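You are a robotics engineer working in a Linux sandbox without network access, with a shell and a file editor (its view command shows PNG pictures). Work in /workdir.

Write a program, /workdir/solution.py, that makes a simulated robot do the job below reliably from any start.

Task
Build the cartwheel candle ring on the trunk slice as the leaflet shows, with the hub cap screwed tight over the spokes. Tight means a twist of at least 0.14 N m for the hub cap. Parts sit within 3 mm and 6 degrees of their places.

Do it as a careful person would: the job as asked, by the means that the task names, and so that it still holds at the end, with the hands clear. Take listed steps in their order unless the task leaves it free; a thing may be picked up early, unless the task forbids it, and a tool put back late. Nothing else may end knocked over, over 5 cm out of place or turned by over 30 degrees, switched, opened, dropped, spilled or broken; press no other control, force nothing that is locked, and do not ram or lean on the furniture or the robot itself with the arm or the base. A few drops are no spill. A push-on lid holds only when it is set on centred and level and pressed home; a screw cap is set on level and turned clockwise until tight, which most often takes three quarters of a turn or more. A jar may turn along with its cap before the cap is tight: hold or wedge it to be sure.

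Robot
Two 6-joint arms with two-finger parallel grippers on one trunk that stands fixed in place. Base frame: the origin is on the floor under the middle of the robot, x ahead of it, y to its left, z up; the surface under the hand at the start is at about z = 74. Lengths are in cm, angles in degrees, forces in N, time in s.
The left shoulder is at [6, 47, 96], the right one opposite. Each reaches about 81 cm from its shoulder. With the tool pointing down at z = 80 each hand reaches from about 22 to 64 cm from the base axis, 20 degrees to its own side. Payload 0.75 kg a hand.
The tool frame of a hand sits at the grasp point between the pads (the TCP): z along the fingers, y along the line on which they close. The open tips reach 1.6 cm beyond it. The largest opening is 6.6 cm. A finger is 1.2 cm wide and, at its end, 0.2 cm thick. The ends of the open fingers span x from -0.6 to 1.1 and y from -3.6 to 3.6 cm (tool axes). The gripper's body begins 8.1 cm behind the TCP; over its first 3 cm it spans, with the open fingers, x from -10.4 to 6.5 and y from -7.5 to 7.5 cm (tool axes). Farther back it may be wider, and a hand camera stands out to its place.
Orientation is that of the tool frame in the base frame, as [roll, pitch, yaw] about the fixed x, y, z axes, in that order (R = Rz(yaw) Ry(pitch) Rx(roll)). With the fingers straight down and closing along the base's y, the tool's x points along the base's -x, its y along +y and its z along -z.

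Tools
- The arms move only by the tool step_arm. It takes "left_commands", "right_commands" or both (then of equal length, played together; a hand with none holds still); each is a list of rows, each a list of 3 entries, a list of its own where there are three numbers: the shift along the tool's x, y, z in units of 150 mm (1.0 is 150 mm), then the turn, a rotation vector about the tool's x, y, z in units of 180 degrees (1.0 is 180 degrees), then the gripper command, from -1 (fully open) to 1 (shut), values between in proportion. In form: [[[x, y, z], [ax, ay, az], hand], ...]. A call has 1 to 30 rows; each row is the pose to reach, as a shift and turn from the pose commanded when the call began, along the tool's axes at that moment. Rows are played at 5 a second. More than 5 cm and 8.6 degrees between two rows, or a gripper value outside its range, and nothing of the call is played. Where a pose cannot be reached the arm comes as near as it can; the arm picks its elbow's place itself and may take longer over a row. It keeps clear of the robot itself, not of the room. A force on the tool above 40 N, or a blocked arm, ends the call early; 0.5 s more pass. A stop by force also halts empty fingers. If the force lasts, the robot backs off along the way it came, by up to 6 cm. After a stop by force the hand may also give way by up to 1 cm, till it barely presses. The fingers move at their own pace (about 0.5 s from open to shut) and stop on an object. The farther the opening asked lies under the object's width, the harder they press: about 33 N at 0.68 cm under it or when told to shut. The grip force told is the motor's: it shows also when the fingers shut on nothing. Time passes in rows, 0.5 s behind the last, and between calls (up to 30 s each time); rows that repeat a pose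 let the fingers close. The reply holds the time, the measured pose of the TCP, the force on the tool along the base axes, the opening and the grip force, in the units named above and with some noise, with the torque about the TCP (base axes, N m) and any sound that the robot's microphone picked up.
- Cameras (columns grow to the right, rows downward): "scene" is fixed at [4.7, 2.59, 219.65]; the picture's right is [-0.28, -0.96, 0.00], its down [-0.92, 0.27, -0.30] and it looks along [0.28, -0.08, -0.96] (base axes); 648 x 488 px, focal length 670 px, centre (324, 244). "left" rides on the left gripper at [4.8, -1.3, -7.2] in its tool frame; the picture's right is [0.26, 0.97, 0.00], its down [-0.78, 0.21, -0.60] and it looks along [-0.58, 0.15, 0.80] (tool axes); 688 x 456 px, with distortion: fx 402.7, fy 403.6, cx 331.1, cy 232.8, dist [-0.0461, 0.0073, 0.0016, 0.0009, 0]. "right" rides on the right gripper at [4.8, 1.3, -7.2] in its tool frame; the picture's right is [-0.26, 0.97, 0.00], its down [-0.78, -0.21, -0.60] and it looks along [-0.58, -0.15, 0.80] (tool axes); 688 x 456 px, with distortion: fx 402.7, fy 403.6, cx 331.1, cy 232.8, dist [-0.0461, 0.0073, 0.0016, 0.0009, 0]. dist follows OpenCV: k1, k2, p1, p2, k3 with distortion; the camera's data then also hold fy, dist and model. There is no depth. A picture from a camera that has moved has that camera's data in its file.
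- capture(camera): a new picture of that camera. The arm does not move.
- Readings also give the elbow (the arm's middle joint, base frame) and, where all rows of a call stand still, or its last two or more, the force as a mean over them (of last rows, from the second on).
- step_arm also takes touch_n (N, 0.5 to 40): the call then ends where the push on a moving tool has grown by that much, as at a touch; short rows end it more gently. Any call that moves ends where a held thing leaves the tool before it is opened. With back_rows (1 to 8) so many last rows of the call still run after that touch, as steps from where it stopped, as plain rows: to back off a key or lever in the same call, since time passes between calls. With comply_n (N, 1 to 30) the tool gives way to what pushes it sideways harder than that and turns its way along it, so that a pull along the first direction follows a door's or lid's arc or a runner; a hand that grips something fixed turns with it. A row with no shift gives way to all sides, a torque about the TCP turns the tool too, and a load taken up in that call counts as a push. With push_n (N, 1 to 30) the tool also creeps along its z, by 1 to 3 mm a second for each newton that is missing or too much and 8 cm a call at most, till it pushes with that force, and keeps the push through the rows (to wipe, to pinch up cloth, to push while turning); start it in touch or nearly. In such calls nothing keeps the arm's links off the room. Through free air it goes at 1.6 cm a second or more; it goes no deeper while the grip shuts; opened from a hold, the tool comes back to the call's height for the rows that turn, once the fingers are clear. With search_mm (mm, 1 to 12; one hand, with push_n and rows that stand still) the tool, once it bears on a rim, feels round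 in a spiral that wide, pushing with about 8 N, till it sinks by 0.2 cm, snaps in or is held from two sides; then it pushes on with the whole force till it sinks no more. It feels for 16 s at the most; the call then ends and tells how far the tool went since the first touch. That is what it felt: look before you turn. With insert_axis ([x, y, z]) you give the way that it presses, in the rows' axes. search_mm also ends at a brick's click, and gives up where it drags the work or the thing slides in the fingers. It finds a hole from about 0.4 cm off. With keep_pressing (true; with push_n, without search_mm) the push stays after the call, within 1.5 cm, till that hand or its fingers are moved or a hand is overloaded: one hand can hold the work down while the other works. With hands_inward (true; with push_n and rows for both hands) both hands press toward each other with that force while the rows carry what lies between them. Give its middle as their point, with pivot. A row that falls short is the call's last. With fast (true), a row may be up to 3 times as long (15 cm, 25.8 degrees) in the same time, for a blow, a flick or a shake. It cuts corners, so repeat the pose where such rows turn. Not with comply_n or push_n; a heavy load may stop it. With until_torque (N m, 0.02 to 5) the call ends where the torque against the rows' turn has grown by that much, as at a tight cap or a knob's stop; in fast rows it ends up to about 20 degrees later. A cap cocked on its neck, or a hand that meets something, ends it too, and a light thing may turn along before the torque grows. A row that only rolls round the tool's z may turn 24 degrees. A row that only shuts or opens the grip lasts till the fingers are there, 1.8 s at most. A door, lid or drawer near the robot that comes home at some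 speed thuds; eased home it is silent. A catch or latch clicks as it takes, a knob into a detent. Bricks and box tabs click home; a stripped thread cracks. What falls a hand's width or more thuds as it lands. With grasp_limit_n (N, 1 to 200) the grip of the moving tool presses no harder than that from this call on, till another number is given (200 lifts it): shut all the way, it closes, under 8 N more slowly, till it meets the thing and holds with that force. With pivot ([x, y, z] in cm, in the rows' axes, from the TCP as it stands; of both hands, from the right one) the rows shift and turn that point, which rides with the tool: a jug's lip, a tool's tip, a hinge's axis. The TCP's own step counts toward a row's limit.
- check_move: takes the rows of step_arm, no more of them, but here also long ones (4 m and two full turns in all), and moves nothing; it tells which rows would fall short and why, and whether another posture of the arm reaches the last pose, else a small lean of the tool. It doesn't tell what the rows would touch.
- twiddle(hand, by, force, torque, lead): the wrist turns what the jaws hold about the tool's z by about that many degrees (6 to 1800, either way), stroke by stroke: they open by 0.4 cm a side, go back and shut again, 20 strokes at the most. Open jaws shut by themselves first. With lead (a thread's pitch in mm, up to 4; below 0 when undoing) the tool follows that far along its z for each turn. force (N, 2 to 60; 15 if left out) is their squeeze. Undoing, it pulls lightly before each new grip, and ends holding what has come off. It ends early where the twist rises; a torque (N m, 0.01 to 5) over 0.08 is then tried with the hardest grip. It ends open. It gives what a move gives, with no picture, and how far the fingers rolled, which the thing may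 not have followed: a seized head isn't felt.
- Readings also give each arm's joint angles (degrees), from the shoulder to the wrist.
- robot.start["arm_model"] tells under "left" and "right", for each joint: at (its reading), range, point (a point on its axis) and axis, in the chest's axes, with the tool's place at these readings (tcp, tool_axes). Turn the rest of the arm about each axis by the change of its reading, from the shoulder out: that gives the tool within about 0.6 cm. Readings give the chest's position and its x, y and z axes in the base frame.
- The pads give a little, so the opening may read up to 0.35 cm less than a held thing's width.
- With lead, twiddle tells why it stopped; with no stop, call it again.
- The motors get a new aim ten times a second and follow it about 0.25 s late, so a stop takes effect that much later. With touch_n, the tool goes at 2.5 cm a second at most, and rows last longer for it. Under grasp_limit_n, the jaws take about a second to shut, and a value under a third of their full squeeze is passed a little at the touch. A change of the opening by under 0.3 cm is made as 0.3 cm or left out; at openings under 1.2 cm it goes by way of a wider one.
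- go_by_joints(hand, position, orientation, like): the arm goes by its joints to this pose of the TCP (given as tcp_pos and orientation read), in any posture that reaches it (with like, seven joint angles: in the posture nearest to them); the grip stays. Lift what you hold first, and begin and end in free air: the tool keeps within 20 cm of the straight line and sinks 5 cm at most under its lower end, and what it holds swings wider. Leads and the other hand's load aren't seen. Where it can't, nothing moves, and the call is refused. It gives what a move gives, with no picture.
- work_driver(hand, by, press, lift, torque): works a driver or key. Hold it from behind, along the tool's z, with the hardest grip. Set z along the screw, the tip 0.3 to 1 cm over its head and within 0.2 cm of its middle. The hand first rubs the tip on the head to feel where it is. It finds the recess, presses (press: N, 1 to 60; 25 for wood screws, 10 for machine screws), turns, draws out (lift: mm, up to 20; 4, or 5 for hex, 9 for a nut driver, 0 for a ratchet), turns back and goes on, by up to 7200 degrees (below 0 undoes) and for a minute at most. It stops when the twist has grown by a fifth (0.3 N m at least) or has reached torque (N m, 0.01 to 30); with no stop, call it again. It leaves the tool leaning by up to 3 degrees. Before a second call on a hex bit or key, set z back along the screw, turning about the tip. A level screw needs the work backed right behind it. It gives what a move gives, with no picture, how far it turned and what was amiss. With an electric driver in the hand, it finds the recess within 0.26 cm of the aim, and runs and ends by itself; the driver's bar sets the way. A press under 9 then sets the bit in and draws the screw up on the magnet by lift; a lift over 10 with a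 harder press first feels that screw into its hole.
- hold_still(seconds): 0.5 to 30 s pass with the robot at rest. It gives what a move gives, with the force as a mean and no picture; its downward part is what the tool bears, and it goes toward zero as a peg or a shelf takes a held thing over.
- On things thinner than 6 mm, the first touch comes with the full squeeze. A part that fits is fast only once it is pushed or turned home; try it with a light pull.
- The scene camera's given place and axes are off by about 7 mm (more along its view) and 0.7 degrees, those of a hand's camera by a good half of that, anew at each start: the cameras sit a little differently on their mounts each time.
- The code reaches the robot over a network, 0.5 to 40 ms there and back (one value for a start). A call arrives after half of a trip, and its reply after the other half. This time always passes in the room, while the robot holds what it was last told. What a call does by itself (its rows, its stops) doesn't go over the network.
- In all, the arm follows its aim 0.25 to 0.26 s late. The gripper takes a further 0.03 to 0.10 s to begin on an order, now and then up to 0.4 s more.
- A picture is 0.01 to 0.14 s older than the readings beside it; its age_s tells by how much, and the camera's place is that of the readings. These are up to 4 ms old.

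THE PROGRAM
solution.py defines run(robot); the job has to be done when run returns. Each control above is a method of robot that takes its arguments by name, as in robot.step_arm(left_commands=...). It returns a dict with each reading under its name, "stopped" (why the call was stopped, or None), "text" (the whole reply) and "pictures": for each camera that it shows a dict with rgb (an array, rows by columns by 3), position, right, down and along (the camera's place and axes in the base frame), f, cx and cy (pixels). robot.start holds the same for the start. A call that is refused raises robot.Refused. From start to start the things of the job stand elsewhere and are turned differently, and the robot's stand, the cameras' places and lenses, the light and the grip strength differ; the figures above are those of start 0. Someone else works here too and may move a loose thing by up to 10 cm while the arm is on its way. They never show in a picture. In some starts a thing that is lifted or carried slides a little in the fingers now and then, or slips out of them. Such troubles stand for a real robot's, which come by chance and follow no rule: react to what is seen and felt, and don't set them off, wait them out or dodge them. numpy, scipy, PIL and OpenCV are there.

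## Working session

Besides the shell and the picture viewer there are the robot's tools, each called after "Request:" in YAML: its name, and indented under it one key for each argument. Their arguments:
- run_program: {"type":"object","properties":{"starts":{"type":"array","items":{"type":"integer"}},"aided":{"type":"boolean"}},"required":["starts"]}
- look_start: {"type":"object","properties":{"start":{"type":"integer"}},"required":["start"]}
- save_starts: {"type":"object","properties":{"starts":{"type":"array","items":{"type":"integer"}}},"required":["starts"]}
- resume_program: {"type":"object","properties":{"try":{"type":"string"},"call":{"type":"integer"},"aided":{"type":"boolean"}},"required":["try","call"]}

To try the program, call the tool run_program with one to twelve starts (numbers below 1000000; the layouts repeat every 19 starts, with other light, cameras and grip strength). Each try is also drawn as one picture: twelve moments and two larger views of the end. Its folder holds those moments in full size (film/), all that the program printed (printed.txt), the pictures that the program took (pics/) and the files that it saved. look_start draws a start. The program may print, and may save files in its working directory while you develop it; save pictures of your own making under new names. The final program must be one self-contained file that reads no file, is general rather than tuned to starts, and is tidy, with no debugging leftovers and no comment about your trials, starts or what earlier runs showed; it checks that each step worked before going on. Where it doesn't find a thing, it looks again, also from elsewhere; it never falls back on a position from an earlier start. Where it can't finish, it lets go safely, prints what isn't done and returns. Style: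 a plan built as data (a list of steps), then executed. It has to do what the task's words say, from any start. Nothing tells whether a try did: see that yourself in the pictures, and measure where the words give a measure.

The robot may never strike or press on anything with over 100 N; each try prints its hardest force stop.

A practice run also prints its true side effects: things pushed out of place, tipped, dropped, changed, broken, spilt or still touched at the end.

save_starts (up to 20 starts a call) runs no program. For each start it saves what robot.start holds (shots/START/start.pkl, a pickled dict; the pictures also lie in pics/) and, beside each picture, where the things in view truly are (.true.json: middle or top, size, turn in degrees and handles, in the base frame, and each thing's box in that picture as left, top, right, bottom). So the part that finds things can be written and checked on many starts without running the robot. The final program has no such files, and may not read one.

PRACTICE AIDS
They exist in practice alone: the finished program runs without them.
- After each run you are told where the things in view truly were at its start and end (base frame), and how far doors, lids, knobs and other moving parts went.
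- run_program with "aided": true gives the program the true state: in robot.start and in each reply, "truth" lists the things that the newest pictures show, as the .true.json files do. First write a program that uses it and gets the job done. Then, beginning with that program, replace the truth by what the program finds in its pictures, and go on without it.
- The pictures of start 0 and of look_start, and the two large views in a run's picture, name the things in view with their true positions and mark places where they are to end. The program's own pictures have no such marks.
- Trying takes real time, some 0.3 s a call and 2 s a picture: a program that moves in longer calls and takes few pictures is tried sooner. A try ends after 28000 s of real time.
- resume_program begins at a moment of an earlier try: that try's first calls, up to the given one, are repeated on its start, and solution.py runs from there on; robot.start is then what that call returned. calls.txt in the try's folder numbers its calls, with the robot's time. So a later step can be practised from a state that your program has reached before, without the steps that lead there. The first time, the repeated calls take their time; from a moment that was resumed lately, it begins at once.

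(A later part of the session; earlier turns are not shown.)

```bash
cd /workdir && cat src/e_bench.py
```

```text
# ---------------------------------------------------------------------------- the bench

PLATFORM_FRONT, PLATFORM_TOP = 19.0, 84.0
LEAST_FIT = {RIM: 0.4, SPOKE: 0.4, CAP: 0.22, CANDLE: 0.35}
LEAST_CLOSE_FIT, LEAST_WHEEL_FIT, LEAST_FILL = 0.2, 0.23, 0.4
SURVEYS = {'left': [(28, 12), (28, 36), (46, 42), (46, 24), (64, 40), (66, 20)],
           'right': [(28, -8), (27, -30), (30, -54), (46, -56), (44, -38), (46, -20), (64, -18), (66, -36), (64, -54)]}
BETWEEN_FINGERS = np.array([0, -0.15, 1])
# Ways in which a held part may have moved: (trust, slide along the pads, tip between them, sideways, twirl).
SLIPS = ((1.0, 0.002, 0.02, 0.002, 0.02), (0.9, 0.02, 6, 0.002, 0.02), (0.85, 0.08, 0.8, 0.06, 0.6),
         (0.72, 0.35, 5, 0.05, 1.5), (0.66, 0.7, 14, 0.05, 5))

# A held part: its pose in the tool's frame, and the camera's clearest line of sight past it.
Load = namedtuple('Load', 'shape pose sight')


class Thing:
    """A loose part: its shape, its pose, how well the best picture showed it, and whether it fell there."""

    def __init__(self, shape, pose, quality=0.0, fallen=False):
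        self.shape, self.pose, self.quality, self.fallen = shape, pose, quality, fallen

    def outline(self):
        return move(self.pose, self.shape.outline())

    def gap(self, points):
        return distance_from([(self.shape, self.pose)], points, 9).min()


class Bench:
    """What is known of the table and the things on it, and the ways to look and move there."""

    def __init__(self, robot):
        self.robot = robot
        self.arms = {side: Arm(robot, side) for side in ('left', 'right')}
        self.calibration = Calibration()
        self.active, self.leaflet = self.arms['left'], None
        self.loose, self.seated = [], {}
        self.green = np.zeros(BENCH.shape[:2], bool)
        self.extent = np.array([[40.0, -55.0], [60.0, 40.0]])  # Corners of what is known to be table.

    @property
    def table(self):
        return self.wheel[2, 3] - SLICE.thickness

    @property
    def wheel(self):
        return self.calibration.wheel()

    def hand(self, arm):
        return self.calibration.hand(arm, arm.joints)

    def things(self):
        return self.loose + [self.leaflet] * bool(self.leaflet)

    def obstacles(self):
        pieces = [(shape, self.wheel @ pose) for shape, pose in Wheel(self.seated.values()).pieces]
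        return pieces + [(thing.shape, thing.pose) for thing in self.things()]

    # Moving

    def room(self, poses, balls, obstacles, floor=0.0):
        """The least gap between balls that ride with the tool, at some poses, and anything else."""
        points = np.array([move(pose, balls[:, :3]) for pose in poses])
        x, y, z = np.moveaxis(points, -1, 0)
        gaps = [distance_from(obstacles, points, 8), z - self.table - floor, y - self.extent[0, 1],
                np.maximum(x - PLATFORM_FRONT, z - PLATFORM_TOP)]
        return (np.minimum.reduce(gaps) - balls[:, 3]).min()

    def balls(self, arm):
        balls = Fingers(max(arm.width, arm.opening)).balls()
        if arm.load:
            points = move(arm.load.pose, arm.load.shape.outline())
            balls = np.vstack([balls, np.c_[points, np.full(len(points), 0.3)]])
        return balls

    def use(self, arm):
        """Makes an arm the working one, with the other out of its way."""
        if self.active is not arm:
            self.park(self.active)
        self.active = arm

    def park(self, arm):
        self.travel(arm, arm.inverse(self.parking(arm)))

    @staticmethod
    def parking(arm):
        return frame(downward(0), (37, 42 * arm.outward, 105))

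    def drive(self, arm, route, **options):
        if not arm.go(route, **options):
            raise Failure(f'the {arm.side} arm was stopped: {arm.stop}')
        if arm.load and arm.width < EMPTY:
            raise Failure(f'the {arm.load.shape.name} has slipped out')

    def ways(self, arm, goal):
        """Routes to joint angles: ever higher ones, then such that turn the wrist out in the open."""
        solve, ends = self.calibration.solver(arm), (self.hand(arm), self.calibration.hand(arm, goal))
        clearing = solve(frame(downward(0), (42, 28 * arm.outward, self.table + 24)))
        for detour, rise in itertools.product((False, True), (0, 2, 4, 6, 8, 10, 12, 15, 18, 22, 27)):
            height = min(end[2, 3] for end in ends) + rise
            first, last = [solve(shift(z=max(height - end[2, 3], 0)) @ end) for end in ends]
            yield [first] + [np.r_[clearing[:5], end[5]] for end in (first, last) if detour] + [last]

    def travel(self, arm, goal):
        """Goes to joint angles on the first route that stays clear of everything, and above the candles."""
        balls, obstacles = self.balls(arm), self.obstacles()
        for way in self.ways(arm, goal):
            poses = [self.calibration.hand(arm, joints) for start, end in zip(way, way[1:])
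                     for joints in np.linspace(start, end, 3 + int(abs(end - start).max() / 3))]
            least = min(1.2, self.room([poses[0], poses[-1]], balls, []) - 0.3)
            if self.room(poses, balls, obstacles, floor=CANDLE.height + 0.5 - least) > least > -1:
                break
        else:
            raise Failure(f'no free way for the {arm.side} arm')
        route = [arm.joints, *way, goal]
        self.drive(arm, [joints for joints, before in zip(route[1:-1], route)
                         if min(abs(joints - before).max(), abs(joints - goal).max()) > 0.5] + [goal])
        if abs(arm.joints - goal).max() > 3:
            arm.jump(arm.aim_for(goal, goal))

    def slide(self, arm, goal, pace=1.0, **options):
        """Moves the tool to a pose along a straight line."""
        solve, start = self.calibration.solver(arm), self.hand(arm)
        step = untwist(inv(start) @ goal)
        parts = np.linspace(0, 1, 2 + int(norm(step[:3]) / 2))[1:]
        self.drive(arm, [solve(start @ twist(part * step)) for part in parts], pace=pace, **options)

    def push_on(self, arm, step, pace):
        """Carries a move on by a step, from the aim and not from the readings: the joints keep their lag."""
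        solve, start = self.calibration.solver(arm), self.hand(arm)
        aim = arm.aim + solve(shift(*step) @ start) - solve(start)
        if not arm.play(arm.rows_between(arm.aim, aim, pace) + [aim]):
            raise Failure(f'the {arm.side} arm was stopped: {arm.stop}')

    def viewpoint(self, arm, target, distance, yaw=None, tilt=10.0, above=11.0):
        """Joint angles at which the camera has a point in clear view, in about the attitude asked."""
        solve, balls, obstacles = self.calibration.solver(arm), self.balls(arm), self.obstacles()
        yaw = bearing(target - arm.shoulder) if yaw is None else yaw
        changes = lattice(np.arange(-180, 180, 15), np.arange(-70, 40, 7), [1, 1.25, 1.55, 1.9])
        costs = abs(changes[:, 0]) / 25 + abs(changes[:, 1]) / 12 + (changes[:, 2] - 1) * 6
        for turn, tip, farther in changes[np.argsort(costs)]:
            axes = downward(yaw + turn, tilt + tip)
            sight = move(inv(arm.fingers), (arm.load.sight if arm.load else BETWEEN_FINGERS) * distance * farther)
            pose = frame(axes, target - axes @ sight)
            if pose[2, 3] > self.table + above and arm.slack(solve(pose)) > 3 \
                    and self.room([pose], balls, obstacles, floor=CANDLE.height - 1) > 2:
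                return solve(pose)
        raise NoViewpoint(f'the {arm.side} arm finds no place to look from')

    def look(self, arm, slips=SLIPS):
        """Takes a picture; a held part is measured in it and then masked out."""
        view = arm.snap()
        if arm.load:
            self.measure_load(arm, view, slips)
            view.hide(arm.load.shape, arm.fingers @ arm.load.pose)
            arm.load = arm.load._replace(sight=view.clearest())
        return view

    def look_at(self, arm, target, distance, **attitude):
        self.use(arm)
        self.travel(arm, self.viewpoint(arm, np.array(target, float), distance, **attitude))
        return self.look(arm)

    # The slice

    def measure_wheel(self, arm, view):
        """Calibrates on the wheel, if enough of its edges are in view; tells whether it was there."""
        expected, scope = self.calibration.predict(arm, view.joints)
        wheel = Wheel(self.seated.values())
        if len(view.visible_edges(wheel, expected)) < 45:
            top = move(expected, at_heights(np.vstack([circle(radius, 90) for radius in (10, 12, 14)]), 0))
            return view.share('table', top) < 0.35 * view.share('seen', top) + 0.01
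        fit = view.fit(wheel, expected, 2 * scope + spread(0.1, 0.05, 0.1, 0.4))
        if fit.score < 0.33:
            fit = max(fit, view.fit(wheel, expected, 2 * scope + spread(1.2, 0.1, 0.2, 4)), key=lambda fit: fit.score)
        if fit.score > LEAST_WHEEL_FIT:
            self.calibration.update(arm, view.joints, fit)
        return fit.score > LEAST_WHEEL_FIT

    def find_wheel(self, arm):
        """Searches for the slice, wherever it lies and however it is turned."""
        known = self.wheel[:2, 3] if self.wheel[0, 3] else (46, 0)
        for x, y in (known, (44, 14), (44, -14), (60, 0), (50, 30), (50, -30)):
            with suppress(NoViewpoint):
                view = self.look_at(arm, (x, y, self.table), 42, tilt=5, above=24)
                camera = self.calibration.camera(arm, view.joints)
                self.note_leaflet(view, camera)
                for _, place in view.search(SLICE, camera, self.wheel[2, 3], 0.5)[:1]:
                    if self.lock_wheel(arm, self.look_at(arm, place[:3, 3], 34, tilt=5, above=18)):
                        return
        raise Failure('the trunk slice is not to be seen')

    def lock_wheel(self, arm, view):
        camera = self.calibration.camera(arm, view.joints)
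        for _, place in view.search(SLICE, camera, self.wheel[2, 3], 0.5)[:1]:
            turns = bearing(self.wheel[:, 0]) + np.arange(-60, 60, 8)
            fit = max((view.fit(Wheel(self.seated.values()), inv(camera) @ place @ frame(rz(turn)),
                                spread(0.8, 1.2, 2.5, 4)) for turn in turns), key=lambda fit: fit.support)
            if fit.score > 0.4:
                self.calibration.unsettle(5, 10, camera @ fit.pose)
                self.calibration.predict(arm, view.joints)
                self.calibration.update(arm, view.joints, fit)
                return True
        return False

    def check_wheel(self, arm):
        """Measures the wheel from above, and searches for it if it has moved."""
        if not self.measure_wheel(arm, self.look_at(arm, self.wheel[:3, 3], 24, tilt=5, above=14)):
            self.find_wheel(arm)

    def calibrate(self, arm):
        """Looks at the slice in several attitudes, and measures the fingers against it."""
        fingers = []
        for turn, tilt, distance in ((0, 0, 32), (55, 10, 26), (25, -20, 24), (-20, 20, 26), (-55, -5, 22), (0, -10, 17)):
            self.use(arm)
            target = self.wheel[:3, 3]
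            yaw = bearing(target - arm.shoulder) + turn
            self.travel(arm, self.viewpoint(arm, target, distance, yaw, tilt, above=13))
            view = arm.snap(0)
            fingers.append(view.fit(Fingers(arm.width), inv(arm.mount), spread(0.4, 0.45, 0.35, 0.35)))
            arm.fingers = max(fingers, key=lambda fit: fit.support).pose
            view.mask([move(arm.fingers, hull) for hull in Fingers(arm.width).hulls()], 6)
            if not self.measure_wheel(arm, view):
                self.find_wheel(arm)

    # Loose parts

    def survey(self, arm, turn=0):
        for x, y in SURVEYS[arm.side]:
            with suppress(NoViewpoint):
                target = np.array([x, y, self.table])
                view = self.look_at(arm, target, 36, yaw=bearing(target - arm.shoulder) + turn, tilt=12, above=20)
                self.map_table(view.bench('table', self.calibration.camera(arm, view.joints), self.table) > 0.5)
                self.take_stock(arm, view)

    def map_table(self, green):
        self.green |= ndimage.binary_opening(green, iterations=3)
        patches = ndimage.label(ndimage.binary_dilation(self.green, iterations=2))[0] * self.green
        top = patches == np.bincount(patches[self.green], minlength=1).argmax()
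        xs, ys = BENCH[top.sum(1) > 40, 0, 0], BENCH[0, top.sum(0) > 25, 1]
        if self.green.any() and len(xs) and len(ys):
            self.extent = np.array([np.minimum([40, -55], [xs[0], ys[0]]), np.maximum([60, 40], [xs[-1], ys[-1]])])

    def note_leaflet(self, view, camera):
        """Keeps the sighting of the leaflet that shows the most of its sides."""
        for score, place in view.search(LEAFLET, camera, self.table, 0.72)[:1]:
            fit = view.fit(LEAFLET, inv(camera) @ place, np.diag(np.r_[0.7, 2.5, 0.1, np.radians([0.2, 0.2, 2])] ** 2))
            quality = score + fit.information[1, 1] / (fit.information[1, 1] + 1000) * (fit.score > 0.4)
            if not self.leaflet or quality > self.leaflet.quality:
                self.leaflet = Thing(LEAFLET, levelled(camera @ fit.pose), quality)

    def forget_gone(self, view, camera):
        self.loose = [thing for thing in self.loose
                      if view.share('table', move(inv(camera) @ thing.pose, thing.shape.core)) < 0.45]

    def take_stock(self, arm, view):
        """Forgets the things whose places a view shows bare, and notes those that it shows."""
        camera = self.calibration.camera(arm, view.joints)
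        self.forget_gone(view, camera)
        self.note_leaflet(view, camera)
        for shape, least in LEAST_FIT.items():
            for score, place in view.search(shape, camera, self.table, 0.8):
                fit = view.fit(shape, inv(camera) @ place, spread(0.35, 0.2, 0.15, 2.5))
                if fit.score > least:
                    seen = view.share('seen', move(fit.pose, shape.outline()))
                    quality = score * fit.score * seen ** 2 / (20 + norm(fit.pose[:3, 3]))
                    self.note(Thing(shape, levelled(camera @ fit.pose), quality))

    def note(self, thing):
        """Adds a thing, unless it overlaps the slice or one that was seen better."""
        outline = thing.outline()
        rivals = [other for other in self.loose
                  if min(other.gap(outline), thing.gap(other.outline())) < -0.02
                  or norm(other.pose[:2, 3] - thing.pose[:2, 3]) < 1]
        on_slice = norm(outline[:, :2] - self.wheel[:2, 3], axis=1).min() < SLICE.radius - 1.5
        if not on_slice and all(other.quality < thing.quality for other in rivals):
            self.loose = [other for other in self.loose if other not in rivals] + [thing]

    def locate_fallen(self, shape, place, sightings):
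        """The pose of an unknown part near a place, however it lies, from several (view, camera)."""
        obstacles, corner = self.obstacles(), np.r_[place[:2] - 20, self.table]
        for (view, camera), (kind, pose) in itertools.product(sightings, obstacles):
            if kind is shape:
                view.hide(kind, inv(camera) @ pose)
        cells = corner + CELL * np.moveaxis(np.indices((100, 100, 32)), 0, -1)
        shown, seen = [sum(view.shows(colour, move(inv(camera), cells.reshape(100, -1, 3))) for view, camera in sightings)
                       for colour in (shape.colour, 'seen')]
        density = (shown / np.maximum(seen, 2)).reshape(cells.shape[:3]) ** 2
        density[density > 0] *= distance_from(obstacles, cells[density > 0], 1) > 0
        score, pose = fullest_pose(shape, density, corner)
        if score < LEAST_FILL:
            return None
        guesses = [pose]
        if lean_of(pose) > 45:  # Either end of a lying candle may be its top.
            guesses = [frame(rz(bearing(end * pose[:, 2])) @ ry(lean_of(end * pose)),
                             move(pose, np.array([0, 0, (1 - end) * shape.height / 2]))) for end in (1, -1)]
        score, pose = max((self.fit_from_all_sides(shape, guess, sightings) for guess in guesses), key=lambda fit: fit[0])
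        return pose if score > LEAST_CLOSE_FIT else None

    def fit_from_all_sides(self, shape, pose, sightings):
        """Fits a shape in one picture after another; gives its mean score and its pose."""
        scope, scores = spread(0.4, 0.4, 4, 4), []
        for view, camera in sightings * 2:
            others = [(kind, inv(camera) @ other) for kind, other in self.obstacles()]
            fit = view.fit(shape, inv(camera) @ pose, scope + spread(0.08, 0.08, 0.3, 0.3), others)
            if fit.score > LEAST_CLOSE_FIT:
                pose, scope = camera @ fit.pose, inv(inv(scope) + fit.information / 20)
            scores.append(fit.score)
        return np.mean(scores[len(sightings):]), pose

    def measure_thing(self, arm, view, thing):
        """Refines a thing's pose from close by; fails if it no longer lies where it was seen."""
        camera = self.calibration.camera(arm, view.joints)
        others = [(shape, inv(camera) @ pose) for shape, pose in self.obstacles() if pose is not thing.pose]
        fit = view.fit(thing.shape, inv(camera) @ thing.pose, spread(0.4, 0.25, 1 if thing.fallen else 0.15, 2), others)
        if fit.score < LEAST_CLOSE_FIT or view.share('table', move(fit.pose, thing.shape.core)) > 0.2:
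            self.loose.remove(thing)
            raise Failure(f'the {thing.shape.name} has been moved')
        thing.pose = camera @ fit.pose if thing.fallen else levelled(camera @ fit.pose)

    def measure_load(self, arm, view, slips):
        """Measures how the held part sits in the fingers, trusting a small slip more than a large one."""
        shape, pose, _ = arm.load
        pivot, fits = adjoint(inv(pose) @ shift(*PINCH)), []
        for trust, slide, tip, sideways, twirl in slips:
            twirl = min(twirl, shape.twirl)
            scope = np.diag(np.r_[slide, sideways, slide, np.radians([twirl, tip, twirl])] ** 2)
            fit = view.fit(shape, arm.fingers @ pose, pivot @ scope @ pivot.T)
            fits.append(fit._replace(support=trust * fit.support))
        fit = max(fits, key=lambda fit: fit.support)
        if fit.score < LEAST_CLOSE_FIT:
            raise Failure(f'the {shape.name} is not to be made out in the fingers')
        arm.load = arm.load._replace(pose=inv(arm.fingers) @ fit.pose)
```

```bash
cd /workdir && cat src/f_planning.py src/z_run.py
```

```text
# ---------------------------------------------------------------------------- grasps

# pose: the tool's, in the part's frame, as the fingers come; held: the same once they have shut.
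Grasp = namedtuple('Grasp', 'cost opening pose held')
# width and force: of the grip. entry: how far over its seat the part first meets something.
# thread: how far over it the part rests till it is screwed down. play: how far off it may be and
# still go in. reach: from the shoulder, for an easy seat.
Part = namedtuple('Part', 'shape side width force entry thread play reach turns seats grasps')
Transfer = namedtuple('Transfer', 'cost thing turn grasp')


def grasps(opening, tips, tilts, offsets=(0,), yaws=(0,), skews=(0,), pinch=PINCH):
    """Grasps with the fingertips at the height tips, the most upright ones first."""
    found = []
    for tilt, offset, yaw, skew in lattice(tilts, offsets, yaws, skews):
        height = tips + 0.35 * np.cos(np.radians(tilt)) + 0.5 * abs(np.sin(np.radians(tilt)))
        pose, held = [frame(downward(yaw + turn, tilt), (offset, 0, height)) @ shift(*-pinch) for turn in (skew, 0)]
        cost = (tilt / 22) ** 2 + 1.2 * abs(offset - offsets[0]) + (3 + abs(skew) / 10 if skew else 0)
        found += [Grasp(cost + 4 * less, opening + abs(skew) / 25 - less, pose, held) for less in (0, 0.8)]
    return sorted(found, key=lambda grasp: grasp.cost)


TILTS = range(-48, 41, 8)
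ALL_ROUND = range(0, 360, 15)
CUPS = [frame(rz(90 + 120 * k)) @ shift(CUP_CIRCLE) for k in range(3)]
RIMS = Part(RIM, 'left', 2.97, 200, 1.75, 0, 0.12, 70, (0,), CUPS, grasps(4.8, 2.6, TILTS, yaws=ALL_ROUND))
SPOKES = Part(SPOKE, 'right', 1.2, 200, 1.22, 0, 0.05, 57.5, (0, 180),
              [frame(rz(60 * k)) @ shift(6.79, 0, SLOT_FLOOR) for k in range(6)],
              grasps(3.0, 0.2, TILTS, offsets=(-2.2, -1.6, -0.9), skews=(0, -25, 25, -48, 48)))
HUB_CAP = Part(CAP, 'right', 3.2, 200, 1.25, 0.45, 0.06, 58, ALL_ROUND, [shift(z=WHEEL_HEIGHT)],
               grasps(5.2, 0.75, TILTS, pinch=PINCH * [0, 1, 1]))
CANDLES = Part(CANDLE, 'right', 2.2, 25, 1.8, 0, 0.08, 71, ALL_ROUND, [cup @ shift(z=WHEEL_HEIGHT) for cup in CUPS],
               grasps(4.6, 2.4, range(-56, 9, 8)))
PARTS = {part.shape: part for part in (RIMS, SPOKES, HUB_CAP, CANDLES)}
STUD_GRASPS = grasps(2.6, WHEEL_HEIGHT + 0.15, range(-56, 17, 8), yaws=ALL_ROUND)


class Planner(Bench):
    """Chooses parts, grasps and places that an arm can reach and where its gripper has room."""

    def arms_for(self, part):
        return sorted(self.arms.values(), key=lambda arm: arm.side != part.side)

    def lying_about(self, part):
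        return [thing for thing in self.loose if thing.shape is part.shape]

    def missing(self, part):
        """Whether fewer parts of a kind are known than there are seats left for them."""
        return len(self.lying_about(part)) < len(self.open_seats(part))

    def open_seats(self, part):
        return [k for k in range(len(part.seats)) if (part.shape, k) not in self.seated]

    def seat_poses(self, part):
        return {k: self.wheel @ part.seats[k] for k in self.open_seats(part)}

    def best_hold(self, arm, part, places, tool, opening, upright=False):
        """The cheapest (cost, key, turn) for having the tool at a part in one of some places."""
        solve, holds = self.calibration.solver(arm), []
        for (key, place), turn in itertools.product(places.items(), part.turns):
            pose = place @ frame(rz(turn)) @ tool
            joints = solve(pose)
            slack = min(arm.slack(joints), arm.slack(solve(shift(z=part.entry + 2) @ pose)))
            if slack > 2 and not (upright and lean_of(pose) < 176):
                holds.append((max(8 - slack, 0) ** 2 / 12 + abs(joints[5]) / 150 + abs(joints[3]) / 60
                              + norm(place[:2, 3] - self.wheel[:2, 3]) / 25, key, turn, pose))
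        balls, obstacles = Fingers(opening).balls(), self.obstacles()
        for cost, key, turn, pose in sorted(holds, key=lambda hold: hold[0]):
            others = [piece for piece in obstacles if piece[1] is not places[key]]
            if self.room([pose, pose @ shift(z=-2), pose @ shift(z=-5)], balls, others) > 0.02:
                return cost, key, turn
        return None

    def best_seat(self, arm, part, tool):
        return self.best_hold(arm, part, self.seat_poses(part), tool, part.width + 1, upright=part is HUB_CAP)

    def best_transfer(self, arm, part, things, destination):
        """The best way to take one of some things so that destination(tool) finds a hold for it."""
        best = None
        for grasp in part.grasps:
            if best and grasp.cost + 1 > best.cost:
                break
            end = destination(grasp.held)
            start = end and self.best_hold(arm, part, {thing: thing.pose for thing in things}, grasp.pose, grasp.opening)
            if start and (not best or grasp.cost + start[0] + end[0] < best.cost):
                best = Transfer(grasp.cost + start[0] + end[0], start[1], start[2], grasp)
        return best

    def free_spots(self, part, apart=None, lane=()):
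        """Poses on the bare table, handy for a part's arm and off the slice's lane; the best first."""
        shoulder, outline, spots = self.arms[part.side].shoulder[:2], part.shape.outline()[::3], []
        others = [(thing.shape, thing.pose) for thing in self.things() if thing is not apart]
        others += [(SLICE, shift(*place, self.table + 9)) for place in (self.wheel[:2, 3], *lane)]
        low, high = self.extent + [[3, 9], [-3, -3]]
        for place in lattice(np.arange(low[0], high[0], 3.5), np.arange(low[1], high[1], 3.5)):
            reach = norm(place - shoulder)
            for turn in part.shape.turns[::9] if 32 < reach < 60 else ():
                pose = frame(rz(bearing(place - shoulder) + turn), (*place, self.table))
                points = move(pose, outline)
                gap = distance_from(others, points, 9).min()
                if gap > 2 and (low < points[:, :2]).all() and (points[:, :2] < high).all():
                    spots.append((abs(reach - 46) / 4 - gap, pose))
        return [pose for _, pose in sorted(spots, key=lambda spot: spot[0])]

    def stud_hold(self, arm, goal):
        """A grasp of the stud for pulling the slice to a place, best with a pad squarely behind it."""
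        solve, obstacles = self.calibration.solver(arm), self.obstacles()
        way, holds = shift(*goal - self.wheel[:2, 3]), []
        for grasp in STUD_GRASPS:
            ends = [solve(offset @ self.wheel @ grasp.pose) for offset in (np.eye(4), shift(z=2), way)]
            slack = min(map(arm.slack, ends))
            if slack > 0.5:
                along_pads = np.cross(way[:3, 3], (self.wheel @ grasp.pose)[:3, 1])[2] / (norm(way[:3, 3]) + 1e-6)
                holds.append((grasp.cost + max(8 - slack, 0) ** 2 / 12 + abs(ends[0][5]) / 150
                              + 7 * along_pads ** 2, grasp))
        for _, grasp in sorted(holds, key=lambda hold: hold[0]):
            if self.room([self.wheel @ grasp.pose], Fingers(grasp.opening).balls(), obstacles) > 0.02:
                return grasp
        return None

    def lane(self, goal):
        return np.linspace(self.wheel[:2, 3], goal, 6)

    def in_the_way(self, goal):
        """The things that the slice would touch on its way to a place, or come too near to grasp."""
        lane = self.lane(goal)
        gaps = [norm(thing.outline()[:, None, :2] - lane, axis=2).min(0) - SLICE.radius for thing in self.loose]
        return [thing for thing, gap in zip(self.loose, gaps) if gap.min() < min(gap[0] - 0.2, 2.8)]

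    def hindrances(self, part, things):
        """The loose things without one of which some arm could grasp one of the things."""
        places, loose, found = {thing: thing.pose for thing in things}, self.loose, []
        for other in loose:
            if other not in things and min(other.gap(thing.outline()) for thing in things) < 9:
                self.loose = [thing for thing in loose if thing is not other]
                if any(self.best_hold(arm, part, places, grasp.pose, grasp.opening)
                       for arm in self.arms.values() for grasp in part.grasps):
                    found.append(other)
        self.loose = loose
        return found

    def beyond_reach(self, part, step=(0, 0)):
        """How much too far from its arm a part's farthest seat would be if the slice made a step."""
        seats = list(self.seat_poses(part).values()) if part in (RIMS, CANDLES) else [self.wheel]
        return max(norm(seat[:2, 3] + step - self.arms[part.side].shoulder[:2]) for seat in seats) - part.reach

    def best_pull(self, part):
        """The arm, and the place to which it should pull the slice for a part's seats to be in reach."""
        here, shoulder = self.wheel[:2, 3], self.arms[part.side].shoulder[:2]
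        nearest = min(here[0], max(self.extent[0, 0] + 12, PLATFORM_FRONT + SLICE.radius + 1))
        pulls = []
        for step in lattice(np.arange(-20, 0.1), np.arange(-20, 20.1)):
            gain = norm(here - shoulder) - norm(here + step - shoulder)
            if here[0] + step[0] >= nearest and gain > 1.5:
                cost = (3 * max(self.beyond_reach(part, step) + 1.5, 0) + 2 * norm(step) - gain
                        + 4 * len(self.in_the_way(here + step)))
                pulls.append((cost, here + step))
        for arm in self.arms_for(part):
            if self.stud_hold(arm, here):
                for _, goal in sorted(pulls, key=lambda pull: pull[0]):
                    if unit(goal - here) @ unit(arm.shoulder[:2] - here) > 0.7 and self.stud_hold(arm, goal):
                        return arm, goal
        raise Failure(f'the slice cannot be brought within reach for a {part.shape.name}')




# ---------------------------------------------------------------------------- the plan

Step = namedtuple('Step', 'title action arguments')
ATTEMPTS = 10


def fitting(part):
    return [Step(f'fit {part.shape.name} {count} of {len(part.seats)}', Builder.fit, (part, count))
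            for count in range(1, len(part.seats) + 1)]


PLAN = [Step('find the trunk slice', Builder.prepare, ()),
        Step('find the parts', Builder.find_parts, ()),
        *fitting(RIMS),
        *fitting(SPOKES),
        *fitting(HUB_CAP),
        Step('tighten the hub cap', Builder.tighten, ()),
        *fitting(CANDLES),
        Step('check the candles', Builder.finish, ())]


def carry_out(builder, step):
    """Tries a step till it works, putting things in order after each failure; tells whether it did."""
    for attempt in range(ATTEMPTS):
        try:
            if attempt:
                builder.recover()
            step.action(builder, *step.arguments)
            return True
        except Failure as failure:
            print(f'{step.title}: {failure}')
            if isinstance(failure, Hopeless):
                break
    return False


def execute(builder, plan):
    for index, step in enumerate(plan):
        if not carry_out(builder, step):
            builder.give_up()
            print('not done:', ', '.join(step.title for step in plan[index:]))
            return
    print('the candle ring is built')


def run(robot):
    execute(Builder(robot), PLAN)
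```

```bash
cd /workdir && cat src/g_handling.py
```

```text
# ---------------------------------------------------------------------------- handling

# Sideways offsets, in units of a part's play, for one try at a seat after another.
DITHER = np.array([[0, 0], [0, 0], [0, 1], [0, -1], [1.5, 0], [-1.5, 0], [1, 2], [-1, -2], [-1, 2], [1, -2]])
# The hub cap: the grip and half the wrist's stroke for running it down, and two twists in N m.
KNOB_GRIP, STROKE, SNUG, TIGHT = 22, 160, 0.12, 0.2


class Builder(Planner):
    """Takes parts up, sets them down and fits them, and pulls the slice to where it is needed."""

    def __init__(self, robot):
        super().__init__(robot)
        self.handled = None  # The kind of part last handled, and where to look for it if it goes astray.

    def pick(self, arm, part, transfer):
        _, thing, turn, grasp = transfer
        self.use(arm)
        arm.opening, self.handled = grasp.opening, (part, thing.pose[:3, 3])
        view = self.look_at(arm, thing.pose[:3, 3], 25, yaw=yaw_of(thing.pose @ frame(rz(turn)) @ grasp.pose), tilt=5)
        thing.quality /= 2
        self.take_stock(arm, view)
        thing = self.identify(thing)
        over = thing.pose @ frame(rz(turn)) @ grasp.pose @ shift(x=0.8)
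        rise = thing.outline()[:, 2].max() + 1.2 - move(over, PINCH)[2]
        self.travel(arm, self.calibration.solver(arm)(over @ shift(z=rise / over[2, 2] - 0.5)))
        self.measure_thing(arm, arm.snap(), thing)
        place = thing.pose @ frame(rz(turn))
        self.slide(arm, place @ grasp.pose)
        self.settle(arm, place @ grasp.pose, 0.12)
        self.loose.remove(thing)
        gap = untwist(inv(place @ grasp.pose) @ self.hand(arm)) * [1, 0, 1, 0, 1, 0]
        arm.grip(0.0, grasp_limit_n=part.force)
        if not self.holds(arm, part):
            raise Failure(f'the {part.shape.name} is not in the fingers')
        arm.load = Load(part.shape, inv(grasp.held @ twist(gap)), BETWEEN_FINGERS)
        self.slide(arm, shift(z=2.5) @ self.hand(arm))
        self.look(arm, SLIPS[2:])

    @staticmethod
    def twist_off(part, change):
        """By how much a change of pose turns a part, beyond the turns that leave it the same."""
        return 0 if part.turns is ALL_ROUND else wrap(bearing(change[:, 0]), 360 / len(part.turns))

    def identify(self, thing):
        """The present record of a thing, turned like the earlier one; fails if it lies elsewhere."""
        for other in self.lying_about(PARTS[thing.shape]):
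            change = inv(thing.pose) @ other.pose
            rest = self.twist_off(PARTS[thing.shape], change)
            if norm(change[:2, 3]) < 1.5 and abs(rest) < 6:
                other.pose = other.pose @ frame(rz(rest - bearing(change[:, 0])))
                return other
        raise Failure(f'the {thing.shape.name} lies elsewhere now')

    @staticmethod
    def holds(arm, part):
        return -0.6 < arm.width - part.width < 0.45

    def settle(self, arm, goal, tolerance, tries=3):
        """Repeats a move till the readings agree with it."""
        for _ in range(tries):
            gap = untwist(inv(goal) @ self.hand(arm))
            if norm(gap[:3]) < tolerance and norm(gap[3:]) < tolerance / 8:
                return
            self.slide(arm, goal)

    def release(self, arm, width):
        """Eases the arm, opens the fingers and draws them off along their own length."""
        self.drive(arm, [arm.joints])
        arm.load = None
        arm.grip(width + 1)
        self.slide(arm, shift(z=1) @ self.hand(arm) @ shift(z=-4.5), pace=1.5)

    def set_down(self, arm, spots=None):
        """Stands the held part on the first of some spots that is free and in reach."""
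        part = PARTS[arm.load.shape]
        for spot in spots or self.free_spots(part):
            hold = self.best_hold(arm, part, {0: spot}, inv(arm.load.pose), part.width + 1)
            thing = Thing(part.shape, spot @ frame(rz(hold[2])) if hold else spot)
            if not hold or any(other.gap(thing.outline()) < 1.5 for other in self.loose):
                continue
            self.travel(arm, self.calibration.solver(arm)(shift(z=CANDLE.height + 2) @ thing.pose @ inv(arm.load.pose)))
            with suppress(Failure):
                self.look(arm)
            for height in (0.8, -0.3):
                self.slide(arm, shift(z=height) @ thing.pose @ inv(arm.load.pose), pace=height + 0.8)
            self.handled = part, spot[:3, 3]
            self.release(arm, part.width)
            self.loose.append(thing)
            self.take_stock(arm, self.look_at(arm, spot[:3, 3], 26))
            return
        raise Failure(f'there is no spot for the {part.shape.name}')

    def move_to(self, part, things, spots):
        """Moves one of some things to one of some spots, with whichever arm can; tells whether one could."""
        for arm in self.arms_for(part):
            transfer = self.best_transfer(arm, part, things, lambda tool: self.best_hold(
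                arm, part, dict(enumerate(spots[:200 // len(part.turns)])), tool, part.width + 1))
            if transfer:
                self.pick(arm, part, transfer)
                self.set_down(arm, spots)
                return True
        return False

    def take_for_seat(self, part, things, dearest=np.inf):
        """Picks up one of some things in such a way that it can go into a seat; tells whether it could."""
        arm = self.arms[part.side]
        transfer = self.best_transfer(arm, part, things, lambda tool: self.best_seat(arm, part, tool))
        if transfer and transfer.cost < dearest:
            self.pick(arm, part, transfer)
            return True
        return False

    def move_aside(self, things, lane=()):
        return any(self.move_to(PARTS[thing.shape], [thing], self.free_spots(PARTS[thing.shape], thing, lane))
                   for thing in sorted(things, key=lambda thing: -thing.shape.height))

    def pull_slice(self, part):
        """Pulls the slice a stride nearer to a part's arm, or first uses up or moves what lies in the way."""
        arm, goal = self.best_pull(part)
        blockers, lane = self.in_the_way(goal), self.lane(goal)
        if blockers:
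            if self.take_for_seat(part, [thing for thing in blockers if thing.shape is part.shape], dearest=6) \
                    or self.move_aside(blockers, lane) \
                    or self.move_aside(self.hindrances(PARTS[blockers[0].shape], blockers[:1]), lane):
                return
            raise Failure(f'a {blockers[0].shape.name} cannot be moved out of the way')
        grasp = self.stud_hold(arm, goal)
        self.use(arm)
        arm.opening = grasp.opening
        self.travel(arm, self.calibration.solver(arm)(self.wheel @ grasp.pose @ shift(z=-5)))
        before = self.wheel[:2, 3]
        if not self.measure_wheel(arm, arm.snap()) or norm(self.wheel[:2, 3] - before) > 1:
            raise Failure('the slice has been moved')
        self.slide(arm, self.wheel @ grasp.pose)
        self.settle(arm, self.wheel @ grasp.pose, 0.1)
        arm.grip(0.0, grasp_limit_n=200)
        self.haul(arm, goal - self.wheel[:2, 3])
        self.release(arm, 1.4)
        self.check_wheel(arm)

    def haul(self, arm, way):
        """Drags the slice by its stud, no farther at a time than the stud can creep between the pads.

        The aim runs ahead by as much as the arm gives under the drag, which is most across its reach.
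        """
        start, direction = self.hand(arm), unit(way)
        radial = unit(start[:2, 3] - arm.shoulder[:2])
        stride = min(norm(way), 2.6 / max(abs(direction @ [-start[1, 1], start[0, 1]]), 0.35))
        lead = 6 * direction - 5 * (direction @ radial) * radial
        with suppress(Failure):
            self.slide(arm, shift(*stride * direction + lead, -0.5) @ start)
        moved = (self.hand(arm) - start)[:2, 3] if arm.width > EMPTY else stride * direction
        self.calibration.unsettle(1, 4, shift(*moved) @ self.wheel)

    def misfit(self, arm, seat):
        """How far each foot of the held part lies off its place in a seat, in the seat's frame."""
        feet = arm.load.shape.feet
        return move(inv(self.wheel @ seat) @ self.hand(arm) @ arm.load.pose, feet) - feet

    def inspect(self, arm):
        """Measures the held part and the wheel; where the wheel hardly shows, it is checked from above."""
        if not self.measure_wheel(arm, self.look(arm)):
            joints, before = arm.joints, self.wheel
            self.check_wheel(arm)
            if norm((self.wheel - before)[:2, 3]) > 0.6:
                raise Failure('the slice has been moved')
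            self.travel(arm, joints)

    def insert(self, arm, part, seat):
        """Lowers the held part into a seat; where it lands on the edge, it is lifted and aimed anew."""
        def tool(x=0.0, y=0.0, z=0.0):
            return self.wheel @ seat @ shift(x, y, z) @ inv(arm.load.pose)

        def height():
            return self.misfit(arm, seat)[:, 2].max()

        def inspect():
            self.inspect(arm)
            if arm.slack(self.calibration.solver(arm)(tool(z=part.entry))) < 0.5:
                raise Failure(f'the {part.shape.name} has slipped too far to reach its seat')

        self.travel(arm, self.calibration.solver(arm)(tool(z=part.entry + 1.8)))
        inspect()
        for offset in DITHER * part.play:
            self.slide(arm, tool(*offset, part.entry + 1.1))
            inspect()
            for leeway in (1.5, 2, 3):
                self.slide(arm, tool(*offset, part.entry + 0.4), pace=0.2)
                miss = self.misfit(arm, seat)[:, :2] - offset
                if abs(miss).max() < leeway * part.play or leeway == 3:
                    break
                self.slide(arm, tool(*offset, part.entry + 1.2))
            self.push_on(arm, (self.wheel @ seat)[:3, :3] @ [*-miss.mean(0) / 2, part.entry - 0.55 - height()], 0.2)
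            if height() < part.entry - 0.1:
                self.look(arm)
            if height() < part.entry - 0.2:
                self.push_on(arm, (0, 0, -0.25 - height()), 0.4)
                if height() < 0.25 or part is HUB_CAP:
                    return
        raise Failure(f'the {part.shape.name} does not go into its seat')

    def take_knob(self, arm, height, force):
        """Grips the cap's knob with the wrist turned far back and the axis of its roll on the stud."""
        def over(height, roll):
            spindle = self.wheel @ frame(downward(0), (0, 0, WHEEL_HEIGHT + height))
            return np.r_[self.calibration.solver(arm)(spindle @ inv(self.calibration.spindle(arm)))[:5], roll]

        if norm((self.hand(arm) - self.wheel)[:3, 3]) > 7:
            self.travel(arm, over(6, -STROKE))
        else:
            self.drive(arm, [arm.joints])
            arm.grip(5.2)
            self.drive(arm, [over(3.9, arm.joints[5])])
            arm.roll(-STROKE, 22)
        view, before = arm.snap(), self.wheel
        view.hide(CAP, inv(self.calibration.camera(arm, view.joints)) @ self.wheel @ self.seated[CAP, 0][1])
        if not self.measure_wheel(arm, view) or norm((self.wheel - before)[:2, 3]) > 1:
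            raise Failure('the slice has been moved')
        self.drive(arm, [over(height, -STROKE)], pace=0.4)
        arm.grip(0.0, grasp_limit_n=force)
        if not self.holds(arm, HUB_CAP):
            raise Failure('the knob of the hub cap is not in the fingers')

    def is_seated(self, arm, shape, seat):
        """Whether a look from one side or another shows a part in a seat."""
        arm.opening = OPEN
        others = [(kind, pose) for kind, pose in Wheel(self.seated.values()).pieces if norm((pose - seat)[:3, 3]) > 1]
        for turn in (0, -60, 60):
            target = move(self.wheel @ seat, np.array([0, 0, shape.height / 2]))
            view = self.look_at(arm, target, 19, yaw=yaw_of(self.hand(arm)) + turn, tilt=5)
            if not self.measure_wheel(arm, view):
                self.check_wheel(arm)
                continue
            wheel = inv(self.calibration.camera(arm, view.joints)) @ self.wheel
            fit = view.fit(shape, wheel @ seat, spread(0.1, 0.2, 1.5, 1), [(kind, wheel @ pose) for kind, pose in others])
            gap = untwist(inv(wheel @ seat) @ fit.pose)
            if fit.score > LEAST_CLOSE_FIT and norm(gap[:3]) < 0.22 and np.degrees(norm(gap[3:5])) < 4:
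                return True
        return False

    def make_handy(self, part, things):
        """Moves a thing to where it can be taken with a grasp that suits a seat; tells whether it could."""
        arm = self.arms[part.side]
        grasp = next((grasp for grasp in part.grasps if self.best_seat(arm, part, grasp.held)), None)
        if not grasp:
            return False
        spots = (spot for spot in self.free_spots(part, things[0] if len(things) == 1 else None)
                 if self.best_hold(arm, part, {0: spot}, grasp.held, grasp.opening))
        return self.move_to(part, things, list(itertools.islice(spots, 100)))

    def hunt(self, arm, part, place):
        """Looks from three sides for a part that has gone astray near a place, even into a seat."""
        target, sightings = np.r_[place[:2], self.table + 3], []
        arm.opening = OPEN
        for turn in (0, -75, 75):
            with suppress(NoViewpoint):
                view = self.look_at(arm, target, 30, yaw=bearing(target - arm.shoulder) + turn, tilt=-5, above=16)
                self.measure_wheel(arm, view)
                self.take_stock(arm, view)
                sightings.append((view, self.calibration.camera(arm, view.joints)))
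        for view, camera in sightings:
            self.forget_gone(view, camera)
        pose = self.locate_fallen(part.shape, target, sightings) if self.missing(part) and sightings else None
        if pose is None:
            return
        for index in self.open_seats(part):
            seat = part.seats[index] @ shift(z=part.thread)
            gap = inv(self.wheel @ seat) @ pose
            if norm(gap[:3, 3]) < 0.25 and lean_of(gap) < 4 and abs(self.twist_off(part, gap)) < 4:
                self.seated[part.shape, index] = part.shape, seat
                return
        self.loose.append(Thing(part.shape, pose, np.inf, fallen=True))

    def seek(self, part):
        """Looks for a part all over the table, and then for a fallen one on the wheel and elsewhere."""
        arms, count = self.arms_for(part), len(self.seated)
        searches = [(self.survey, arms[0], 40), (self.hunt, arms[0], part, self.wheel[:3, 3]), (self.survey, arms[1], 40)]
        searches += [(self.hunt, arm, part, spot) for arm in arms for spot in SURVEYS[arm.side]]
        for search, *arguments in searches:
            search(*arguments)
            if self.lying_about(part) or len(self.seated) > count:
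                return
        raise Hopeless(f'no {part.shape.name} is to be found')

    def fetch(self, part):
        """Takes up a part so that it can go into a seat, or else does one thing to that end."""
        things, fallen = self.lying_about(part), [thing for thing in self.loose if thing.fallen]
        if fallen and (self.take_for_seat(part, [thing for thing in fallen if thing in things]) or self.move_aside(fallen)):
            return
        if not things:
            self.seek(part)
        elif self.beyond_reach(part) > 0:
            if not (part is RIMS and len(things) > 1 and self.take_for_seat(part, things, dearest=6)):
                self.pull_slice(part)
        elif not (self.take_for_seat(part, things) or self.make_handy(part, things)
                  or self.move_aside(self.hindrances(part, things))):
            self.pull_slice(part)

    def advance(self, part):
        """Does the next thing toward having one more part of a kind in its seat."""
        arm = self.active
        if not arm.load:
            return self.fetch(part)
        hold = self.best_seat(arm, part, inv(arm.load.pose))
        if not hold:
            return self.set_down(arm)
        _, index, turn = hold
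        seat = part.seats[index] @ frame(rz(turn))
        self.insert(arm, part, seat)
        self.handled = part, (self.wheel @ seat)[:3, 3]
        self.release(arm, part.width)
        seat = seat @ shift(z=part.thread)
        if not self.is_seated(arm, part.shape, seat):
            raise Failure(f'the {part.shape.name} does not sit right')
        self.seated[part.shape, index] = part.shape, seat

    def clear_hand(self):
        """Brings the working hand up clear, and stands a part that it still holds on the table."""
        arm = self.active
        if arm.load and arm.width < EMPTY:
            self.handled, arm.load = (PARTS[arm.load.shape], self.hand(arm)[:3, 3]), None
        if not arm.load:
            arm.grip(max(arm.width + 1, 3))
        if self.hand(arm)[2, 3] < self.table + 14:
            self.slide(arm, shift(z=3) @ self.hand(arm) @ shift(z=-2))
        if self.wheel[0, 3]:
            with suppress(Failure):
                self.check_wheel(arm)
        if arm.load:
            self.set_down(arm)

    def recover(self):
        self.clear_hand()
        if self.handled and self.missing(self.handled[0]):
            self.hunt(self.active, *self.handled)

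    def give_up(self):
        for _ in range(3):
            with suppress(Failure):
                self.clear_hand()
                return self.park(self.active)

    # The steps of the plan

    def prepare(self):
        for side in ('right', 'left'):
            self.arms[side].jump(self.arms[side].inverse(self.parking(self.arms[side])))
        self.find_wheel(self.arms['left'])
        for side in ('left', 'right'):
            self.calibrate(self.arms[side])

    def find_parts(self):
        for side in ('right', 'left'):
            self.survey(self.arms[side])

    def fit(self, part, count):
        """Goes on till so many parts of a kind sit in their seats."""
        for _ in range(24):
            if len(part.seats) - len(self.open_seats(part)) >= count:
                return
            self.advance(part)
        raise Hopeless(f'no {part.shape.name} can be brought to its seat')

    def tighten(self):
        """Turns the cap down stroke by stroke, till it is snug and then resists a slow turn as well."""
        arm, snug = self.arms[HUB_CAP.side], False
        self.use(arm)
        for _ in range(12):
            self.take_knob(arm, *((2.6, 200) if snug else (2.95, KNOB_GRIP)))
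            if not snug:
                snug = not arm.roll(STROKE, 12, until_torque=SNUG)
            elif arm.roll(40 - STROKE, 1.5, until_torque=TIGHT):
                snug = False
            elif self.holds(arm, HUB_CAP):
                self.release(arm, HUB_CAP.width)
                if self.is_seated(arm, CAP, HUB_CAP.seats[0]):
                    self.seated[CAP, 0] = CAP, HUB_CAP.seats[0]
                    return
        raise Failure('the hub cap does not get tight on its seat')

    def finish(self):
        """Looks once more at the candles, which alone are not held down, and draws the hand clear."""
        for key in [key for key in self.seated if key[0] is CANDLE]:
            if not self.is_seated(self.active, *self.seated[key]):
                del self.seated[key]
        self.fit(CANDLES, len(CANDLES.seats))
        self.park(self.active)
```

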